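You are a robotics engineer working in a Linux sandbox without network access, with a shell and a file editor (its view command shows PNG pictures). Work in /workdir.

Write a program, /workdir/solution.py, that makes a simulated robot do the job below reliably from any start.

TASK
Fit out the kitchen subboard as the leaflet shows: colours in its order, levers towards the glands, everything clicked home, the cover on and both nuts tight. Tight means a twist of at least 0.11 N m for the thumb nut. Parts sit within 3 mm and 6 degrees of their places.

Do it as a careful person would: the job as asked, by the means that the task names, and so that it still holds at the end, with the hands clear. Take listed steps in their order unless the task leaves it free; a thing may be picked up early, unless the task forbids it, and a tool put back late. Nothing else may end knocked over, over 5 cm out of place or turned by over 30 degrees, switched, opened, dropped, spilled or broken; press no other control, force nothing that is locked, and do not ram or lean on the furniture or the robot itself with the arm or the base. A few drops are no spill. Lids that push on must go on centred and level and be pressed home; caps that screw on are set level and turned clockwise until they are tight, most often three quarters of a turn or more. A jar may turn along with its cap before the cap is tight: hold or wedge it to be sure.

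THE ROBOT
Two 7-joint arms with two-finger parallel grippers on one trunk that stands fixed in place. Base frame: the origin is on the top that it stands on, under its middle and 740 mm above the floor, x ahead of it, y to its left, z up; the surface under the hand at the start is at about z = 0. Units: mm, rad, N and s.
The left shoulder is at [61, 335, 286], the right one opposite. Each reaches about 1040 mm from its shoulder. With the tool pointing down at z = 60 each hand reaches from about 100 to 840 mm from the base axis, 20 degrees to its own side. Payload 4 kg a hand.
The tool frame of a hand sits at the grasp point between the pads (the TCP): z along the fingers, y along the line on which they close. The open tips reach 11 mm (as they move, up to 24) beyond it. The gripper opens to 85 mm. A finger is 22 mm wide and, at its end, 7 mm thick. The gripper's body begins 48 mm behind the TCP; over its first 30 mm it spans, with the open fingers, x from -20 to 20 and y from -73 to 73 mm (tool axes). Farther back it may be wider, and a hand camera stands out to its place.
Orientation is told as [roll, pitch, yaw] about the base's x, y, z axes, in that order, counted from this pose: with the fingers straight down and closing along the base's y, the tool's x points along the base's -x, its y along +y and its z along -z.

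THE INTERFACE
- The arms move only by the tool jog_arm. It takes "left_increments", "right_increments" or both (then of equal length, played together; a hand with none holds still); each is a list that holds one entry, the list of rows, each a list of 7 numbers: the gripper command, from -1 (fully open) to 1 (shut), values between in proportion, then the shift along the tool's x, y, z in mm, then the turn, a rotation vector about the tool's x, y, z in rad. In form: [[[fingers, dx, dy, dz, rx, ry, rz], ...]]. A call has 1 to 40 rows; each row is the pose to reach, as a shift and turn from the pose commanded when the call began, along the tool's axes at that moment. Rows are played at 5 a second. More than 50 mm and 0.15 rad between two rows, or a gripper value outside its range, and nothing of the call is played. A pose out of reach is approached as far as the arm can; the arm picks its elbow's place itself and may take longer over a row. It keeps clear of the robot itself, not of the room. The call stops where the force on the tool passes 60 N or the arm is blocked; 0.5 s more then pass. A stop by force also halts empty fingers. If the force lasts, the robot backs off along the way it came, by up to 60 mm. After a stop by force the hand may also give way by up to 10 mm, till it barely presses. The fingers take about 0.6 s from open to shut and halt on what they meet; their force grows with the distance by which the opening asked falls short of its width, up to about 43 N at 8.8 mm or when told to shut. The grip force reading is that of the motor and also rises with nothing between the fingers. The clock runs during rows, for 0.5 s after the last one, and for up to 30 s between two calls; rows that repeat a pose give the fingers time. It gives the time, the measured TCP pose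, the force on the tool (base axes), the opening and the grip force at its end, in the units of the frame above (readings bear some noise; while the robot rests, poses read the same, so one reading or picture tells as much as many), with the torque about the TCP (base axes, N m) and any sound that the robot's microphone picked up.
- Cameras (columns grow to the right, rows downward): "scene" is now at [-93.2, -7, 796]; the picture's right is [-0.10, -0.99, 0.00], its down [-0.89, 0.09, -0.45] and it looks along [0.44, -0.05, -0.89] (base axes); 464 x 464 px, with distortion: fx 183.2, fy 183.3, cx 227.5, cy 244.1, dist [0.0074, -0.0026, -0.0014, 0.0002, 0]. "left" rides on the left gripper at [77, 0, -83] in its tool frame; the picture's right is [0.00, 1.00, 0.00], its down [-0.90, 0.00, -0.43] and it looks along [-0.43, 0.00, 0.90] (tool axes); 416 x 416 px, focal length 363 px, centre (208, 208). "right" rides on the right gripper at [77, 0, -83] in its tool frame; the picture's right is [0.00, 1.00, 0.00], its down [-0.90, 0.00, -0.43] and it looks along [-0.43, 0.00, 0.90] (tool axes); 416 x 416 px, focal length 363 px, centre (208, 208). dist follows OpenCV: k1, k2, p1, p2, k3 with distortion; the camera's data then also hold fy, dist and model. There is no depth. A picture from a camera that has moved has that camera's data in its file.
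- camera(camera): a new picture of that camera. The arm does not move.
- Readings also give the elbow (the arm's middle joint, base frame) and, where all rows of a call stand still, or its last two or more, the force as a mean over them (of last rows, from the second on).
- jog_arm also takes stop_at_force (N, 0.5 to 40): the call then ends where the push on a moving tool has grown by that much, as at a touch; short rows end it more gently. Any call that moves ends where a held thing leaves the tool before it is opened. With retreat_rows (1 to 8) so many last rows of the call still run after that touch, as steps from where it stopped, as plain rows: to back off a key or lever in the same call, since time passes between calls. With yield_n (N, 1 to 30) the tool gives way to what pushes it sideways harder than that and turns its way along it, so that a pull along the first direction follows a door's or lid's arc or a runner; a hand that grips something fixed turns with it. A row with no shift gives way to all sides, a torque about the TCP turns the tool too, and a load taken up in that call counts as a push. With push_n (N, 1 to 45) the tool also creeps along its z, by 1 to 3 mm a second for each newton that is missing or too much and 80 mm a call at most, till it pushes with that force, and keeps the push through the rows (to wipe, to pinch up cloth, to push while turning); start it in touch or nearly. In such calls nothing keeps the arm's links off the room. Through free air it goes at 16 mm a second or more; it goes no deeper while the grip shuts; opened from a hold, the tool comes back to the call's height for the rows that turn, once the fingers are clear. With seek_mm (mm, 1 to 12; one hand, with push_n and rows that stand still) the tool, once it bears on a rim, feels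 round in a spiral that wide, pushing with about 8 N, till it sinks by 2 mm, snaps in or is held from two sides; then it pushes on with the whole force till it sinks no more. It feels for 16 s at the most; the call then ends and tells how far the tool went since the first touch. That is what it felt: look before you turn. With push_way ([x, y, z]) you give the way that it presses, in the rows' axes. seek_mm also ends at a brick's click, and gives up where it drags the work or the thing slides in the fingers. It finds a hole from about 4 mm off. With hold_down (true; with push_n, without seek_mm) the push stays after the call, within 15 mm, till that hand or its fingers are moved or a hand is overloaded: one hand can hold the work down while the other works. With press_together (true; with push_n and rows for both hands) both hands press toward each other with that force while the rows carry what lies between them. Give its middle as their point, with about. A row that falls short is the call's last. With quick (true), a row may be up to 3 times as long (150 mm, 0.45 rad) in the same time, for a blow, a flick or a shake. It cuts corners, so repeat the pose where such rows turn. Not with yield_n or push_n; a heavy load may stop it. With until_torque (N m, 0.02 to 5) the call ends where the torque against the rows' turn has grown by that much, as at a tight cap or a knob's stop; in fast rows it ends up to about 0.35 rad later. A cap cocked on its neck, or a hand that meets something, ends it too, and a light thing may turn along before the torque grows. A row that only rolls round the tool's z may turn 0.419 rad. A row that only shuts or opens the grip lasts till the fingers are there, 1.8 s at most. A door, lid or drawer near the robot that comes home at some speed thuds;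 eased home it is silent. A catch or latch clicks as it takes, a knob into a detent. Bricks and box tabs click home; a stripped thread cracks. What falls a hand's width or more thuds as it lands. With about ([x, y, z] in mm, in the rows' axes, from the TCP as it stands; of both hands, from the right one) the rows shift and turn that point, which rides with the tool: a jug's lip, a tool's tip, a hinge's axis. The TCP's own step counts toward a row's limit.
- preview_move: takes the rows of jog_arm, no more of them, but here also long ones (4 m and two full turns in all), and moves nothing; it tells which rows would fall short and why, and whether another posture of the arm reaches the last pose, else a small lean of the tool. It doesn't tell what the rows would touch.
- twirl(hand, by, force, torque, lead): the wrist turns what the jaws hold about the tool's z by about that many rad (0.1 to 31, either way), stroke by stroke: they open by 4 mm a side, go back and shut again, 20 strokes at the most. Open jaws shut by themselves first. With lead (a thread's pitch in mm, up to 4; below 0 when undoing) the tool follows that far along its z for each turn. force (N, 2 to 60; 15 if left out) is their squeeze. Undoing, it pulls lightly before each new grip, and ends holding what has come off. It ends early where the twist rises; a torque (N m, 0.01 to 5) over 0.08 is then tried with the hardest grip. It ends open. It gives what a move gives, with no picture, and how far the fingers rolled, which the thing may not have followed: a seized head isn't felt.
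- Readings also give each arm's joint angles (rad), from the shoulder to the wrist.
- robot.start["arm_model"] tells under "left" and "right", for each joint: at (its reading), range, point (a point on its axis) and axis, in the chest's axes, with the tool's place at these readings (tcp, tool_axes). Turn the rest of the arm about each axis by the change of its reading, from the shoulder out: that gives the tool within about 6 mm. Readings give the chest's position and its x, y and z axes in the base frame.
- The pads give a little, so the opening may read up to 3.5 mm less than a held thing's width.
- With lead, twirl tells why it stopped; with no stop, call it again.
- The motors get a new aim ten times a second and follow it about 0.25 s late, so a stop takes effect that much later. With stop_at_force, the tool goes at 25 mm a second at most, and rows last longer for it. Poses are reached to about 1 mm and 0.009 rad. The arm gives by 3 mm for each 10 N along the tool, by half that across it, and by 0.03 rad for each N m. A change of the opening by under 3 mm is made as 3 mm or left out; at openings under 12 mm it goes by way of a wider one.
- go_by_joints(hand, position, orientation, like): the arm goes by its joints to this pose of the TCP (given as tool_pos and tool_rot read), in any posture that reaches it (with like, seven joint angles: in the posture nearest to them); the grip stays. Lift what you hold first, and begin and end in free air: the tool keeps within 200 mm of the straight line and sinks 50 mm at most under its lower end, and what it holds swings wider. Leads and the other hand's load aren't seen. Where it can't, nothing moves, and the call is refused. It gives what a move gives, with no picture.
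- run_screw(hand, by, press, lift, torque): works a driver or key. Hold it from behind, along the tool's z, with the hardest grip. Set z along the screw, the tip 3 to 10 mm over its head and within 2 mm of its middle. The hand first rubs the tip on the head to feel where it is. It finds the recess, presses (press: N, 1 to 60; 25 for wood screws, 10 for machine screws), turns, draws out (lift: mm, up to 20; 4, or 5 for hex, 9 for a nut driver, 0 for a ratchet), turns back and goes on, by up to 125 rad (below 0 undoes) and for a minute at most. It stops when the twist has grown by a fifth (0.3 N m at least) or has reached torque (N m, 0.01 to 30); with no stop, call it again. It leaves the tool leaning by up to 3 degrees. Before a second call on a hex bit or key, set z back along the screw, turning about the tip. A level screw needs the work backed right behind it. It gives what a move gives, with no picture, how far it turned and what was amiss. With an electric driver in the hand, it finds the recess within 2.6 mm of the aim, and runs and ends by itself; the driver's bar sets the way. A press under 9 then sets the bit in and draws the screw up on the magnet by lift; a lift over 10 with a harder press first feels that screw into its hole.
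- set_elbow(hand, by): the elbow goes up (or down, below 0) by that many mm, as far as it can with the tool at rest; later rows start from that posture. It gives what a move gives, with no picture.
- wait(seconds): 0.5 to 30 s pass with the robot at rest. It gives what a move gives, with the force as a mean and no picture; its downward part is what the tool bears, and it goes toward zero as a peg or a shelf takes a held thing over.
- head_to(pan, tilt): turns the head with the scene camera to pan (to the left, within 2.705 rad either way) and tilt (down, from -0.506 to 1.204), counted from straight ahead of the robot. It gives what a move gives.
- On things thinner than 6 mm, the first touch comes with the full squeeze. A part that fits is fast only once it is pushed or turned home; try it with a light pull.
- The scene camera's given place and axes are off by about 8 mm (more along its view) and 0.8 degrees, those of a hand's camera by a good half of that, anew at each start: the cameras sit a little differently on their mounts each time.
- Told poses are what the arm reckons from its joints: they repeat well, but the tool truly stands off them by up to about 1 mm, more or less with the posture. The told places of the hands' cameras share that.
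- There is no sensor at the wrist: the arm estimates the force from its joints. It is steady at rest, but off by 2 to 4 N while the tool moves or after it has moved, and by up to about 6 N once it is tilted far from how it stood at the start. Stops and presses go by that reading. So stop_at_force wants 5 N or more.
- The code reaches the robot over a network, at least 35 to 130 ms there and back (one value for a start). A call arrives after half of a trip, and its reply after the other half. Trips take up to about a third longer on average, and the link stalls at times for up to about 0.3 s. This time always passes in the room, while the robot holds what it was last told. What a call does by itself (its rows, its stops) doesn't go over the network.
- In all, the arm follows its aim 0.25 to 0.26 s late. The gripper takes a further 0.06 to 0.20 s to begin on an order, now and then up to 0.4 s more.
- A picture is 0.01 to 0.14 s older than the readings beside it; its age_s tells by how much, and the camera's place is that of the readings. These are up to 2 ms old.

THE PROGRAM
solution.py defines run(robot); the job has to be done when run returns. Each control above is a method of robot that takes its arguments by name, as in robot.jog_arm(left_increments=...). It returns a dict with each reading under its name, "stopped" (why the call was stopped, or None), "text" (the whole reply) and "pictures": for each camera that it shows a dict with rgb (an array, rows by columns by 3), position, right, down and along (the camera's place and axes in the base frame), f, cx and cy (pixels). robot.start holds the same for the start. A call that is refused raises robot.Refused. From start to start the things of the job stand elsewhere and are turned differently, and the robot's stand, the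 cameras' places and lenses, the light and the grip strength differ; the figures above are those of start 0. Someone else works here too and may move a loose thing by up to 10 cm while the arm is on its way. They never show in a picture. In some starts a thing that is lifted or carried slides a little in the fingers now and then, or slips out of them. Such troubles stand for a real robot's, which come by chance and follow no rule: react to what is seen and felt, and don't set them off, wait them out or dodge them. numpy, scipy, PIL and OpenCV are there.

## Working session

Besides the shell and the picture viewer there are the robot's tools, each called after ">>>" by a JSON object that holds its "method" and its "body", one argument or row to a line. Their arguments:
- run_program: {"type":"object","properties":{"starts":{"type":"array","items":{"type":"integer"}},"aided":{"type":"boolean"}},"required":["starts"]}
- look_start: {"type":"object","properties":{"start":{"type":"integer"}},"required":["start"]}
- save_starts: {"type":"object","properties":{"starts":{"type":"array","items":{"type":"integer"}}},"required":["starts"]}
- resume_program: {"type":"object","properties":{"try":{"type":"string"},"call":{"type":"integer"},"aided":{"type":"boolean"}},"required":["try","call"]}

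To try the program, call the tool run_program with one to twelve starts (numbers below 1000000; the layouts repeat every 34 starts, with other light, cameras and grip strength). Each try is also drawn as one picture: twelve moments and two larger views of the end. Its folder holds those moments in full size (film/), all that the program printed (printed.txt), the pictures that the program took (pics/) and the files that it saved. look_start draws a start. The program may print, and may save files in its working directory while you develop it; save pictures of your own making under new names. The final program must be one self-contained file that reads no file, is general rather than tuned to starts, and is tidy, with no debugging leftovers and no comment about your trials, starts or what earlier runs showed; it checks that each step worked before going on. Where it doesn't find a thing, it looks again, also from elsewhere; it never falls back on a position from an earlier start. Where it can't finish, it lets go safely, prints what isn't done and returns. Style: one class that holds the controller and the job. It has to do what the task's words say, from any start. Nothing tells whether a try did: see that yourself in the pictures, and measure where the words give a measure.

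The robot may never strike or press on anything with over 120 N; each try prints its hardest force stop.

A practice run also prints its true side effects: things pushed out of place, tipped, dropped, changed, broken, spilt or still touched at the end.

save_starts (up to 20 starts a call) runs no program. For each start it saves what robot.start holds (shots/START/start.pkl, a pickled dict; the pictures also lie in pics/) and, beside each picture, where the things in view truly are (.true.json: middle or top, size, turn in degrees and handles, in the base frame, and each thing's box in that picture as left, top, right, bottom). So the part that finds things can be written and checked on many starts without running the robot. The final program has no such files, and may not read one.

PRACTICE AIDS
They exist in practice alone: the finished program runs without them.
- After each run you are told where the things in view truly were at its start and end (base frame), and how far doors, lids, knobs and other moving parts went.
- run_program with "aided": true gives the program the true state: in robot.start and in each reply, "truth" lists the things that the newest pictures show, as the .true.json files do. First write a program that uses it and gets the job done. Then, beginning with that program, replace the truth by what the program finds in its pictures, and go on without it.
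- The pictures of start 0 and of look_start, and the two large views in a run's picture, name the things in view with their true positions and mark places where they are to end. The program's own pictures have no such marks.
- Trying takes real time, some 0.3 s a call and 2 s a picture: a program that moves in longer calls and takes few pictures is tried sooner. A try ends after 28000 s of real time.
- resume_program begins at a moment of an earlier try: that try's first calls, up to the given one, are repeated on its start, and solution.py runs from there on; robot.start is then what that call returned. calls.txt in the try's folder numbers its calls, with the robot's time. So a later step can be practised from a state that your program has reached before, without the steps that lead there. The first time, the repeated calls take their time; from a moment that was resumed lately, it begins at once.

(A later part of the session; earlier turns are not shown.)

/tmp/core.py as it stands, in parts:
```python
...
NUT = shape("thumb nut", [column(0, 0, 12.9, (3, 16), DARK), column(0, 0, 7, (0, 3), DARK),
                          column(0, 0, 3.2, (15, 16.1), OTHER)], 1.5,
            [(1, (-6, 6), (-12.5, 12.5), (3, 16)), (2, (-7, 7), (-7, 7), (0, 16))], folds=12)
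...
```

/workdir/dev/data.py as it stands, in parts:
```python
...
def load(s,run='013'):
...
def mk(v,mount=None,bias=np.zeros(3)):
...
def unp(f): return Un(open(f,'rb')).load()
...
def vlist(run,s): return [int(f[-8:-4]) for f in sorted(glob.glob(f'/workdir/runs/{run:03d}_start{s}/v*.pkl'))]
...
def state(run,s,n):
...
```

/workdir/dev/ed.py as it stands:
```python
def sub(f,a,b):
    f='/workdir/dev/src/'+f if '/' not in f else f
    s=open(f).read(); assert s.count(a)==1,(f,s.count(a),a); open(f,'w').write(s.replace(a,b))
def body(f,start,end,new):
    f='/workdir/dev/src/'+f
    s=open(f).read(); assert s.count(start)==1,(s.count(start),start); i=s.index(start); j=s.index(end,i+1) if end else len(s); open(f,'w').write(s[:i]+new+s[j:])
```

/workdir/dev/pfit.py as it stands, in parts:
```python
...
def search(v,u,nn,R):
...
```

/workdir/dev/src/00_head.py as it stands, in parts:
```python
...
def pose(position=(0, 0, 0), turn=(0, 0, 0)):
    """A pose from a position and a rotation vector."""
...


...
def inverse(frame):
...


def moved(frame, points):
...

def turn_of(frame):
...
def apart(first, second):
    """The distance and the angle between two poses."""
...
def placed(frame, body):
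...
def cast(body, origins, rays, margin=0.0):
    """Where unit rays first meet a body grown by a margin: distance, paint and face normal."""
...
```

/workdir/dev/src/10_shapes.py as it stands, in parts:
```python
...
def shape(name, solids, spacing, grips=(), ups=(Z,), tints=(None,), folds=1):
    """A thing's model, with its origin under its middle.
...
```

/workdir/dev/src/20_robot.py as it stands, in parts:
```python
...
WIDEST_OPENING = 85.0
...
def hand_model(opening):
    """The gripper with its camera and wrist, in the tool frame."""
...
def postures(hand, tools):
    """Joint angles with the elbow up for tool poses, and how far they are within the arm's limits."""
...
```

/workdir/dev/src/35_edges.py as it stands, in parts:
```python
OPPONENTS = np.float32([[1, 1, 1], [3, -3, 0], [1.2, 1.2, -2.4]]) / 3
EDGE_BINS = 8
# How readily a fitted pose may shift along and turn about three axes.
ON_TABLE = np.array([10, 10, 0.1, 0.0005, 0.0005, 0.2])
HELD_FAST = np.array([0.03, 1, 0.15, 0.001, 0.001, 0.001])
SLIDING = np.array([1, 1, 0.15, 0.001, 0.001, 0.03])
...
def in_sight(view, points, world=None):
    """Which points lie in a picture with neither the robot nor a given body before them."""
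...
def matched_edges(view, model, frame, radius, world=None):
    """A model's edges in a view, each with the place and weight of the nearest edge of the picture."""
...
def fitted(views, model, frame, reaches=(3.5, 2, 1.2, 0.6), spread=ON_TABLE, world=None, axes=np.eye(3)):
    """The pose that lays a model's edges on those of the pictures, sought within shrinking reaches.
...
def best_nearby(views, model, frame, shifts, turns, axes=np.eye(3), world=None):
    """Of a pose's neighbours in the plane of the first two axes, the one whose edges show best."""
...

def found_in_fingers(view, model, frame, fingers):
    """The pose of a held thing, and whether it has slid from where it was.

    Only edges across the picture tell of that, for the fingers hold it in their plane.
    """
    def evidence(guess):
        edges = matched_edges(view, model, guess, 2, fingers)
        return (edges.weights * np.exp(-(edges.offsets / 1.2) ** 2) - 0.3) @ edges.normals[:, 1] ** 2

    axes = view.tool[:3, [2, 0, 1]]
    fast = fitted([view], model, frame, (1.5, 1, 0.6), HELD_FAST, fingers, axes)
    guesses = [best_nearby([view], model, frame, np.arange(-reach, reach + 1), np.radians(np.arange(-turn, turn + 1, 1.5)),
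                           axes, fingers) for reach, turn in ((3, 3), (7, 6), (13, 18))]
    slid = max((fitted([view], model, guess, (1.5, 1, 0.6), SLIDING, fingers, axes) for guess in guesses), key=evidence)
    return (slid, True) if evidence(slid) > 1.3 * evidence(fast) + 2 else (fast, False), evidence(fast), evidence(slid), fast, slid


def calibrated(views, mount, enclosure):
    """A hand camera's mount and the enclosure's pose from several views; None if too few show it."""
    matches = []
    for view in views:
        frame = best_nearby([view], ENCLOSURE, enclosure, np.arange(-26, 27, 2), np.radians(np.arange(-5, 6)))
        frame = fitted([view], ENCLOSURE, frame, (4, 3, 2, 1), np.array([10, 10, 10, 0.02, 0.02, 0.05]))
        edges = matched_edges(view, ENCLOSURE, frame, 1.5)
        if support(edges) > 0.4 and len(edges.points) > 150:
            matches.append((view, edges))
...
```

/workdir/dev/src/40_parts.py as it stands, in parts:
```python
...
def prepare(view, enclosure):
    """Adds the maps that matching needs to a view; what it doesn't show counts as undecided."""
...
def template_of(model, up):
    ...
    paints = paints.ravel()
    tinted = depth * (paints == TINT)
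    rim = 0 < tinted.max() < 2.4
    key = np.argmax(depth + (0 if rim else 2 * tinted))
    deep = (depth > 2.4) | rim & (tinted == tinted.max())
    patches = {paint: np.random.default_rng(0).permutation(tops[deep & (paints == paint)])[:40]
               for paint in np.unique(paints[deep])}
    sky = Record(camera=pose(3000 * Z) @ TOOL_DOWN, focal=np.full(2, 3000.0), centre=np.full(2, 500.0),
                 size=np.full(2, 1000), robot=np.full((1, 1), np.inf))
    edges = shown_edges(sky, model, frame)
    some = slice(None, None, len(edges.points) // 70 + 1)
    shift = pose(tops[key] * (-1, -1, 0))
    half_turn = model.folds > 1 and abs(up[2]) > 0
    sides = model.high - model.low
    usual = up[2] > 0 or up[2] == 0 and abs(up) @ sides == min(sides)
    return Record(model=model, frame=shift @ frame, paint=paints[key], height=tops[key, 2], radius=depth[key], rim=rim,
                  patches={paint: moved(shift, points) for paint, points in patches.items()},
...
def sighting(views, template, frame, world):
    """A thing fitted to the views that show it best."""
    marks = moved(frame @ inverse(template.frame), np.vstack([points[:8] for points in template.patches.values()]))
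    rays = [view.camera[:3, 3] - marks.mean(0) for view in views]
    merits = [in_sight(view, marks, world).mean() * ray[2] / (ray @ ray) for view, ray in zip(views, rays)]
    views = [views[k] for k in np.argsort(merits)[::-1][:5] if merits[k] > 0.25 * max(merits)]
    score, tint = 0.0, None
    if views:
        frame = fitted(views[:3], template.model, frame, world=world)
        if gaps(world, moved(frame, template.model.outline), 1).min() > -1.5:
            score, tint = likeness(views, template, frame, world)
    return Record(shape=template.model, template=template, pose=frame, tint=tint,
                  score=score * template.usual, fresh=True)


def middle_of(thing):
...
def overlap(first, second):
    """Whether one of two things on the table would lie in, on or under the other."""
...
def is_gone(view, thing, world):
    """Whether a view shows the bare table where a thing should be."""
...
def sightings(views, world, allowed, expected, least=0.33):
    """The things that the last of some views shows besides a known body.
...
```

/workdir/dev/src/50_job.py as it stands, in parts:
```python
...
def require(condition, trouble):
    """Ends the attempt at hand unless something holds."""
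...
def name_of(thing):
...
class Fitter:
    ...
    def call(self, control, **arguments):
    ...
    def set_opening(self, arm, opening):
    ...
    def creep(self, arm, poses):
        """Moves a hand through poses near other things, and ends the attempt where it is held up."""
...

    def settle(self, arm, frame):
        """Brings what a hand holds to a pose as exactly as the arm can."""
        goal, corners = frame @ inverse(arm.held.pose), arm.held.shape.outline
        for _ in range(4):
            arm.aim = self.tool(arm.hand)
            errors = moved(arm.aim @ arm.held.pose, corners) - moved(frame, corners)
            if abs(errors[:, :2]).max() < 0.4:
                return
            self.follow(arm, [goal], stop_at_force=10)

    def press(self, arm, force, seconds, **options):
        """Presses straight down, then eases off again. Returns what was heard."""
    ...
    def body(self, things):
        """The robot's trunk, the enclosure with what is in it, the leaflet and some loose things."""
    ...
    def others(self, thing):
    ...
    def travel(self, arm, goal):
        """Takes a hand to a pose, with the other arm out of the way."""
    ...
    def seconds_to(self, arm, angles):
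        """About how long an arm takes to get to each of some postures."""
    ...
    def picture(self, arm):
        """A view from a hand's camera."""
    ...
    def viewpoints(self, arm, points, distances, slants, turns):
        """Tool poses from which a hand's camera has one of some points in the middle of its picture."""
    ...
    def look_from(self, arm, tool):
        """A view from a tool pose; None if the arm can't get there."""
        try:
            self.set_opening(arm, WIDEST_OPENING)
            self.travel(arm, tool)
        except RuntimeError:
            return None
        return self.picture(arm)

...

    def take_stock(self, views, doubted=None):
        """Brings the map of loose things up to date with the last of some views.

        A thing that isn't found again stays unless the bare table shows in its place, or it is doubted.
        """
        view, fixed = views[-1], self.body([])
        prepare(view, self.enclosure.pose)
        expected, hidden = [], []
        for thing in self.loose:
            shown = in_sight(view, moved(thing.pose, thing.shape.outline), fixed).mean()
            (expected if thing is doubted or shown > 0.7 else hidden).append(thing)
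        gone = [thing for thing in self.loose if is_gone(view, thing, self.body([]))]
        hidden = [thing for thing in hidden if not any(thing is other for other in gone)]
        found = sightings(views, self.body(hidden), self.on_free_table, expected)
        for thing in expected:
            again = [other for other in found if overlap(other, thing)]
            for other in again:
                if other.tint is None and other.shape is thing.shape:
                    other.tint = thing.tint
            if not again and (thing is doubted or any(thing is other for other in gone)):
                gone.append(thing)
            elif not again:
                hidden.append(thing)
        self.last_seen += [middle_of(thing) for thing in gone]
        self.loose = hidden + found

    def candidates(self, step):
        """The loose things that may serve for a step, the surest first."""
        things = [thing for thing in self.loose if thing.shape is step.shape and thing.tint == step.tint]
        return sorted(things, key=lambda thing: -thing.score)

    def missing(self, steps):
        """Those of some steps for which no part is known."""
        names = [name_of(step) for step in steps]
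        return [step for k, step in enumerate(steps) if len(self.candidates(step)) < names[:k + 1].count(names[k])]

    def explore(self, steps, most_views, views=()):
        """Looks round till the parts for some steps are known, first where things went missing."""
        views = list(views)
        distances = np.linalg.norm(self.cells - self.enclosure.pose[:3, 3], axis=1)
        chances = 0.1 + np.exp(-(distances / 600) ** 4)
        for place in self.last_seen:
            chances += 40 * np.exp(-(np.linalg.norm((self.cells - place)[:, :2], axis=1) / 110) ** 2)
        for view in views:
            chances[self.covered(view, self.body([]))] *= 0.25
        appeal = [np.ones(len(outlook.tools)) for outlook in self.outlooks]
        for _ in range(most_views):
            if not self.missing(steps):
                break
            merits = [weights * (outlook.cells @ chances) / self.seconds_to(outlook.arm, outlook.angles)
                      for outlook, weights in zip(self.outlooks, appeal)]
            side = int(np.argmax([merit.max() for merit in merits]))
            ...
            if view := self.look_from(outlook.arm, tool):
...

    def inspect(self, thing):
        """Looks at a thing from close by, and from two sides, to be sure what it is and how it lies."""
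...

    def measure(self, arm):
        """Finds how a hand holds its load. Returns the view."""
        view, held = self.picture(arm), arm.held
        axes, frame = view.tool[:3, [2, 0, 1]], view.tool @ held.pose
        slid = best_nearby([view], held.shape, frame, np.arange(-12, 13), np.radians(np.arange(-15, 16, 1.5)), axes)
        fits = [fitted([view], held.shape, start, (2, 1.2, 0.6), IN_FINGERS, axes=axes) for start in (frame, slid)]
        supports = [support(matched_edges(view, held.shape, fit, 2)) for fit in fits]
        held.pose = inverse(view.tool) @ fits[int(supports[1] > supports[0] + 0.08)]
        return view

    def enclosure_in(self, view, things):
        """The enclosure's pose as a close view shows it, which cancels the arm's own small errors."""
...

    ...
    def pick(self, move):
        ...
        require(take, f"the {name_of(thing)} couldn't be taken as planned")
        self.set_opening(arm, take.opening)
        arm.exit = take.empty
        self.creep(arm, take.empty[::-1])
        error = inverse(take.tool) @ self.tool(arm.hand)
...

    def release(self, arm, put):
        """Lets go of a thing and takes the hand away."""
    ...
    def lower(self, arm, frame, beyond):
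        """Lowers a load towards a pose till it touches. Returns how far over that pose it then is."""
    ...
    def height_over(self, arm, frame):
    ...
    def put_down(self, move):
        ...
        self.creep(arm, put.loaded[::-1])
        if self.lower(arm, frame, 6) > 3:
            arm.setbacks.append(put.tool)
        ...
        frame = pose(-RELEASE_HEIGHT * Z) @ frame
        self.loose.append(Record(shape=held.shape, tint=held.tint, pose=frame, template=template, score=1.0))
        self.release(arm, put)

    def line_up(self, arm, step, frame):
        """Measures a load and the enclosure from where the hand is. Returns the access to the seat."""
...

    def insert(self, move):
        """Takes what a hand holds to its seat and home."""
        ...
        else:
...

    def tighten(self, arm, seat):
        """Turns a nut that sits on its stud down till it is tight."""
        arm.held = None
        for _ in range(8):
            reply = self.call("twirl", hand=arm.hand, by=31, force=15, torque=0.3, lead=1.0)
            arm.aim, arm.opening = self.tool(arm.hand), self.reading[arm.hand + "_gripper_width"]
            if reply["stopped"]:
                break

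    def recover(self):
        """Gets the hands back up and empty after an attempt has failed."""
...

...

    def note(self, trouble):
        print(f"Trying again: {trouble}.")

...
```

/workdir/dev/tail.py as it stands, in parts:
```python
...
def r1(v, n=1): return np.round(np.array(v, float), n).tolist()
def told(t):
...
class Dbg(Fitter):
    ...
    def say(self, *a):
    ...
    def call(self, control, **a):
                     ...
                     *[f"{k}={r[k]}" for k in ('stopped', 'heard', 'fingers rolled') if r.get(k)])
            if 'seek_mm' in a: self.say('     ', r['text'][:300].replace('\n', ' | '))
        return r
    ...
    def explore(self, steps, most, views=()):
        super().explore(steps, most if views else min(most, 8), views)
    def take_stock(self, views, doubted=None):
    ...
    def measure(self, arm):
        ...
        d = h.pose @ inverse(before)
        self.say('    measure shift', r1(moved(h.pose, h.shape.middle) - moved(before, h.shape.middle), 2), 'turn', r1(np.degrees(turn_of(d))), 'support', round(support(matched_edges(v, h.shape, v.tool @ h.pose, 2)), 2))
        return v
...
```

```bash
cd /workdir/dev; python3 - <<'E'
from ed import *
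body('35_edges.py','def found_in_fingers','def calibrated','''def found_in_fingers(view, model, frame, fingers):
    """The pose of a held thing, which may have slid or turned between the fingers.

    Only edges across the picture tell of that, and they tell little of a shift along the line of sight.
    """
    def evidence(guess):
        edges = matched_edges(view, model, guess, 2, fingers)
        return (edges.weights * np.exp(-(edges.offsets / 1.2) ** 2) - 0.3) @ edges.normals[:, 1] ** 2

    axes = view.tool[:3, [2, 0, 1]]
    fast = fitted([view], model, frame, (1.5, 1, 0.6), HELD_FAST, fingers, axes)
    guesses = [best_nearby([view], model, frame, np.arange(-reach, reach + 1), np.radians(np.arange(-turn, turn + 1, 1.5)),
                           axes, fingers) for reach, turn in ((3, 3), (7, 6), (13, 18))]
    slid = max((fitted([view], model, guess, (1.5, 1, 0.6), SLIDING, fingers, axes) for guess in guesses), key=evidence)
    before, after = (moved(guess, model.middle) - view.camera[:3, 3] for guess in (frame, slid))
    plain = np.linalg.norm(np.cross(before, after)) > 1.2 * np.linalg.norm(before) or apart(frame, slid)[1] > 0.045
    return slid if plain and evidence(slid) > 1.3 * evidence(fast) + 2 else fast


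''')
body('50_job.py','    def measure(','    def enclosure_in','''    def measure(self, arm):
        """Finds how a hand holds its load. Returns the view."""
        view, held = self.picture(arm), arm.held
        fingers = placed(view.tool, hand_model(round(held.width)).fingers)
        close = Record(**vars(view) | {"robot": NO_ROBOT})
        held.pose = inverse(view.tool) @ found_in_fingers(close, held.shape, view.tool @ held.pose, fingers)
        return view

''')
sub('35_edges.py','EDGE_BINS = 8\n','EDGE_BINS = 8\nNO_ROBOT = np.full((1, 1), np.inf)\n')
sub('40_parts.py','robot=np.full((1, 1), np.inf)','robot=NO_ROBOT')
sub('50_job.py','robot=np.full((1, 1), np.inf)','robot=NO_ROBOT')

# looking closely
body('50_job.py','    def inspect(','    def measure(','''    def close_views(self, thing, arms, count):
        """Arms and tool poses for looking at a thing from close by, each from another side."""
        middle, world = middle_of(thing), self.body(self.others(thing))
        choices = [(arm, tool) for arm in arms
                   for tool in self.viewpoints(arm, [middle], (220, 290, 380), (-0.2, 0.1, 0.3, 0.5, 0.7), 10)]
        cameras = np.array([tool @ arm.mount for arm, tool in choices]).reshape(-1, 4, 4)
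        ranges, rays = np.linalg.norm(cameras[:, :3, 3] - middle, axis=1), cameras[:, :3, 2]
        costs = np.array([self.seconds_to(arm, postures(arm.hand, tool[None])[0])[0] for arm, tool in choices])
        costs += ranges / 6 + 60 * rays[:, 2] + 200 * (cast(world, cameras[:, :3, 3], rays, 6)[0] < ranges - 20)
        for _ in choices[:count]:
            best = costs.argmin()
            costs += 50 * np.exp(-(np.linalg.norm(rays - rays[best], axis=1) / 0.35) ** 2)
            yield choices[best]

    def inspect(self, thing):
        """Makes sure what a thing is and how it lies."""
        views = [view for choice in self.close_views(thing, self.arms, 2) if (view := self.look_from(*choice))]
        for count in range(len(views)):
            self.take_stock(views[:count + 1], thing if count == len(views) - 1 else None)
        for other in self.loose:
            other.inspected |= other is thing or overlap(other, thing)

''')
sub('40_parts.py','score=score * template.usual, fresh=True)','score=score * template.usual, fresh=True, inspected=False)')
sub('50_job.py','template=template, score=1.0))','template=template, score=1.0,\n                                 inspected=True))')
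body('50_job.py','    def take_stock(','    def candidates','''    def take_stock(self, views, doubted=None):
        """Brings the map of loose things up to date with the last of some views.

        A thing that isn't found again stays, unless the bare table shows in its place or it lies where a
        doubted one did.
        """
        view, fixed = views[-1], self.body([])
        prepare(view, self.enclosure.pose)
        expected, kept = [], []
        for thing in self.loose:
            weak = doubted is not None and overlap(thing, doubted) or is_gone(view, thing, fixed)
            shown = weak or in_sight(view, moved(thing.pose, thing.shape.outline), fixed).mean() > 0.7
            expected += [(thing, weak)] * shown
            kept += [thing] * (not shown)
        found = sightings(views, self.body(kept), self.on_free_table, [thing for thing, _ in expected])
        for thing, weak in expected:
            again = [other for other in found if overlap(other, thing)]
            for other in again:
                if other.shape is thing.shape:
                    other.tint, other.inspected = other.tint or thing.tint, thing.inspected
                    other.score = max(other.score, thing.score)
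            if not again and weak:
                self.last_seen.append(middle_of(thing))
            elif not again:
                kept.append(thing)
        self.loose = kept + found

''')
sub('50_job.py','''        return [step for k, step in enumerate(steps) if len(self.candidates(step)) < names[:k + 1].count(names[k])]''',
'''        known = [name_of(thing) for thing in self.loose if thing.inspected or thing.score > 0.42]
        return [step for k, step in enumerate(steps) if known.count(names[k]) < names[:k + 1].count(names[k])]''')
sub('50_job.py','''            if not self.missing(steps):
                break
''','''            if not (missing := self.missing(steps)):
                break
            if unsure := [thing for thing in self.loose for step in missing if not thing.inspected and
                          thing.shape is step.shape and (thing.tint is None if step.tint != thing.tint else thing.score <= 0.42)]:
                self.inspect(unsure[0])
                continue
''')
sub('50_job.py','''        self.set_opening(arm, WIDEST_OPENING)
        self.travel(arm, move.take.empty[-1])
        self.take_stock([self.picture(arm)], known)
''','''        hover = outlook = move.take.empty[-1]
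        ray = middle_of(known) - (hover @ arm.mount)[:3, 3]
        if ray[2] > -0.7 * np.linalg.norm(ray) or ray @ (hover @ arm.mount)[:3, 2] < 0.92 * np.linalg.norm(ray):
            _, outlook = next(self.close_views(known, [arm], 1), (arm, hover))
        self.set_opening(arm, WIDEST_OPENING)
        self.travel(arm, outlook)
        self.take_stock([self.picture(arm)], known)
''')
sub('50_job.py','''        self.set_opening(arm, take.opening)
        arm.exit = take.empty
''','''        if outlook is not hover:
            self.travel(arm, take.empty[-1])
        self.set_opening(arm, take.opening)
        arm.exit = take.empty
''')
body('50_job.py','    def insert(','    def tighten','''    def enter(self, move, offset):
        """Lines a load up just over its seat, some way off it, and lowers it. Returns the seat if it went in."""
        arm, step = move.arm, move.step
        put, seat = self.line_up(arm, step, move.put.frame)
        shift = self.enclosure.pose[:3, :3] @ (min(step.aside, 0.4) + offset[0], offset[1], step.entry)
        arm.exit = [pose(step.entry * Z) @ put.tool] + put.loaded[1:]
        self.settle(arm, pose(shift) @ seat)
        if self.lower(arm, pose(shift * (1, 1, 0)) @ seat, 2) > step.early + 1.5:
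            self.press(arm, 14, 2)
        if self.height_over(arm, seat) < step.early + 1.5:
            return put, seat
        self.follow(arm, [pose((step.entry - self.height_over(arm, seat)) * Z) @ arm.aim])
        return None

    def insert(self, move):
        """Takes what a hand holds to its seat and home."""
        arm, step, held = move.arm, move.step, move.arm.held
        self.travel(arm, move.put.loaded[-1])
        put, seat = self.line_up(arm, step, move.put.frame)
        arm.exit = put.loaded[1:]
        entry = pose(step.aside * self.enclosure.pose[:3, 0] + step.entry * Z) @ seat @ inverse(held.pose)
        self.creep(arm, [pose((arm.aim - entry)[2, 3] * Z) @ entry, entry])
        tries = (self.enter(move, offset) for offset in ((0, 0), (0, 0), (1.2, 0), (-1.2, 0), (0, 1), (0, -1)))
        put, seat = next(filter(None, tries), (None, None))
        require(put, f"the {name_of(step)} didn't go in")
        if step.shape is NUT:
            self.tighten(arm, seat)
        else:
            heard = self.press(arm, step.force, 4)
            require(heard or self.height_over(arm, seat) < 1.5, f"the {name_of(step)} didn't go home")
        self.release(arm, put)
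        self.verify(arm, Record(shape=step.shape, tint=step.tint, pose=move.put.frame))
        self.steps.pop(0)

    def verify(self, arm, part):
        self.set_opening(arm, WIDEST_OPENING)
        self.picture(arm)
        self.seated.append(part)

''')
body('50_job.py','    def tighten','    def recover','''    def tighten(self, arm, seat):
        """Turns a nut that sits on its stud down, till a further try finds it tight."""
        held, arm.held = arm.held, None
        for _ in range(9):
            reply = self.call("twirl", hand=arm.hand, by=31, force=15, torque=0.3, lead=1.0)
            arm.aim, arm.opening = self.tool(arm.hand), self.reading[arm.hand + "_gripper_width"]
            if reply["stopped"] and reply["fingers rolled"] < 1:
                break

''')
sub('50_job.py','if self.lower(arm, frame, 6) > 3:','if self.lower(arm, frame, 10) > 4:')
sub('/workdir/dev/tail.py','''        self.say('    measure shift',''','''        fr = v.tool @ h.pose; m = moved(fr, h.shape.middle)
        for t in self.reading.get('truth') or []:
            if math.dist(t['centre'], m) < 12: self.say('    truth-est (tool)', r1((np.array(t['centre']) - m) @ v.tool[:3, :3]), 'tilt', t['tilt'], 'est', round(math.degrees(math.acos(min(1, abs(fr[2, 2])))), 1))
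        self.say('    measure shift',''')
sub('/workdir/dev/tail.py','''    def note(''','''    def settle(self, arm, frame):
        self.goal = frame; super().settle(arm, frame); self.goal = None
    def follow(self, arm, poses, **o):
        g = getattr(self, 'goal', None)
        if g is not None and arm.held: d = inverse(g) @ self.tool(arm.hand) @ arm.held.pose; self.say('    settle', r1(d[:3, 3]), r1(np.degrees(turn_of(d))))
        return super().follow(arm, poses, **o)
    def note(''')
sub('/workdir/dev/tail.py','''            if 'seek_mm' in a:''','''            if control == 'twirl': self.say('     ', r['text'][-200:].replace('\\n', ' | '))
            if 'seek_mm' in a:''')
sub('/workdir/dev/tail.py','min(most, 8)','min(most, 12)')
E
grep -h "fingers rolled" -r ../runs/01[0-2]*/printed.txt | head -3 | cut -c1-300
cat > t_replay.py <<'E'
from data import *
import re
run=int(sys.argv[1])
for s in map(int,sys.argv[2:]):
    L=open(f'/workdir/runs/{run:03d}_start{s}/log.txt').read(); n0=int(re.search(r'ATTEMPT call (\d+)',L)[1]); f=state(run,s,n0); old=f.loose; f.loose=[]; V=[]; t0=time.time()
    for n in vlist(run,s):
        if n>n0: break
        d=unp(f'/workdir/runs/{run:03d}_start{s}/v{n:04d}.pkl'); (h,p),=d['pictures'].items()
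        V.append(mk(Record(hand=h,pic=p,reading=d,file=n),[a for a in f.arms if a.hand==h][0].mount)); f.take_stock(V)
    same=lambda a,b:name_of(a)==name_of(b) and math.dist(middle_of(a),middle_of(b))<2.5
    print(s,len(V),'views %.0fs'%(time.time()-t0),'n',len(f.loose),'scores',r1(sorted(t.score for t in f.loose)[:5],2),'missing',[name_of(x) for x in f.missing(f.steps)])
    for t in f.loose:
        if not any(same(t,o) for o in old): print('   new',told(t))
    for t in old:
        if not any(same(t,o) for o in f.loose): print('   old',told(t))
E
export OMP_NUM_THREADS=1; (python3 t_replay.py 15 0 1 2 & python3 t_replay.py 15 3 4 5; wait)
```

```text
fingers rolled: 7.243Traceback (most recent call last):
  File "/workdir/dev/t_replay.py", line 9, in <module>
    V.append(mk(Record(hand=h,pic=p,reading=d,file=n),[a for a in f.arms if a.hand==h][0].mount)); f.take_stock(V)
                                                                                                   ~~~~~~~~~~~~^^^
  File "/workdir/dev/src/50_job.py", line 343, in take_stock
    expected += [(thing, weak)] * shown
                ~~~~~~~~~~~~~~~~^~~~~~~
TypeError: can't multiply sequence by non-int of type 'numpy.bool'
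Traceback (most recent call last):
  File "/workdir/dev/t_replay.py", line 9, in <module>
    V.append(mk(Record(hand=h,pic=p,reading=d,file=n),[a for a in f.arms if a.hand==h][0].mount)); f.take_stock(V)
                                                                                                   ~~~~~~~~~~~~^^^
  File "/workdir/dev/src/50_job.py", line 343, in take_stock
    expected += [(thing, weak)] * shown
                ~~~~~~~~~~~~~~~~^~~~~~~
TypeError: can't multiply sequence by non-int of type 'numpy.bool'
```

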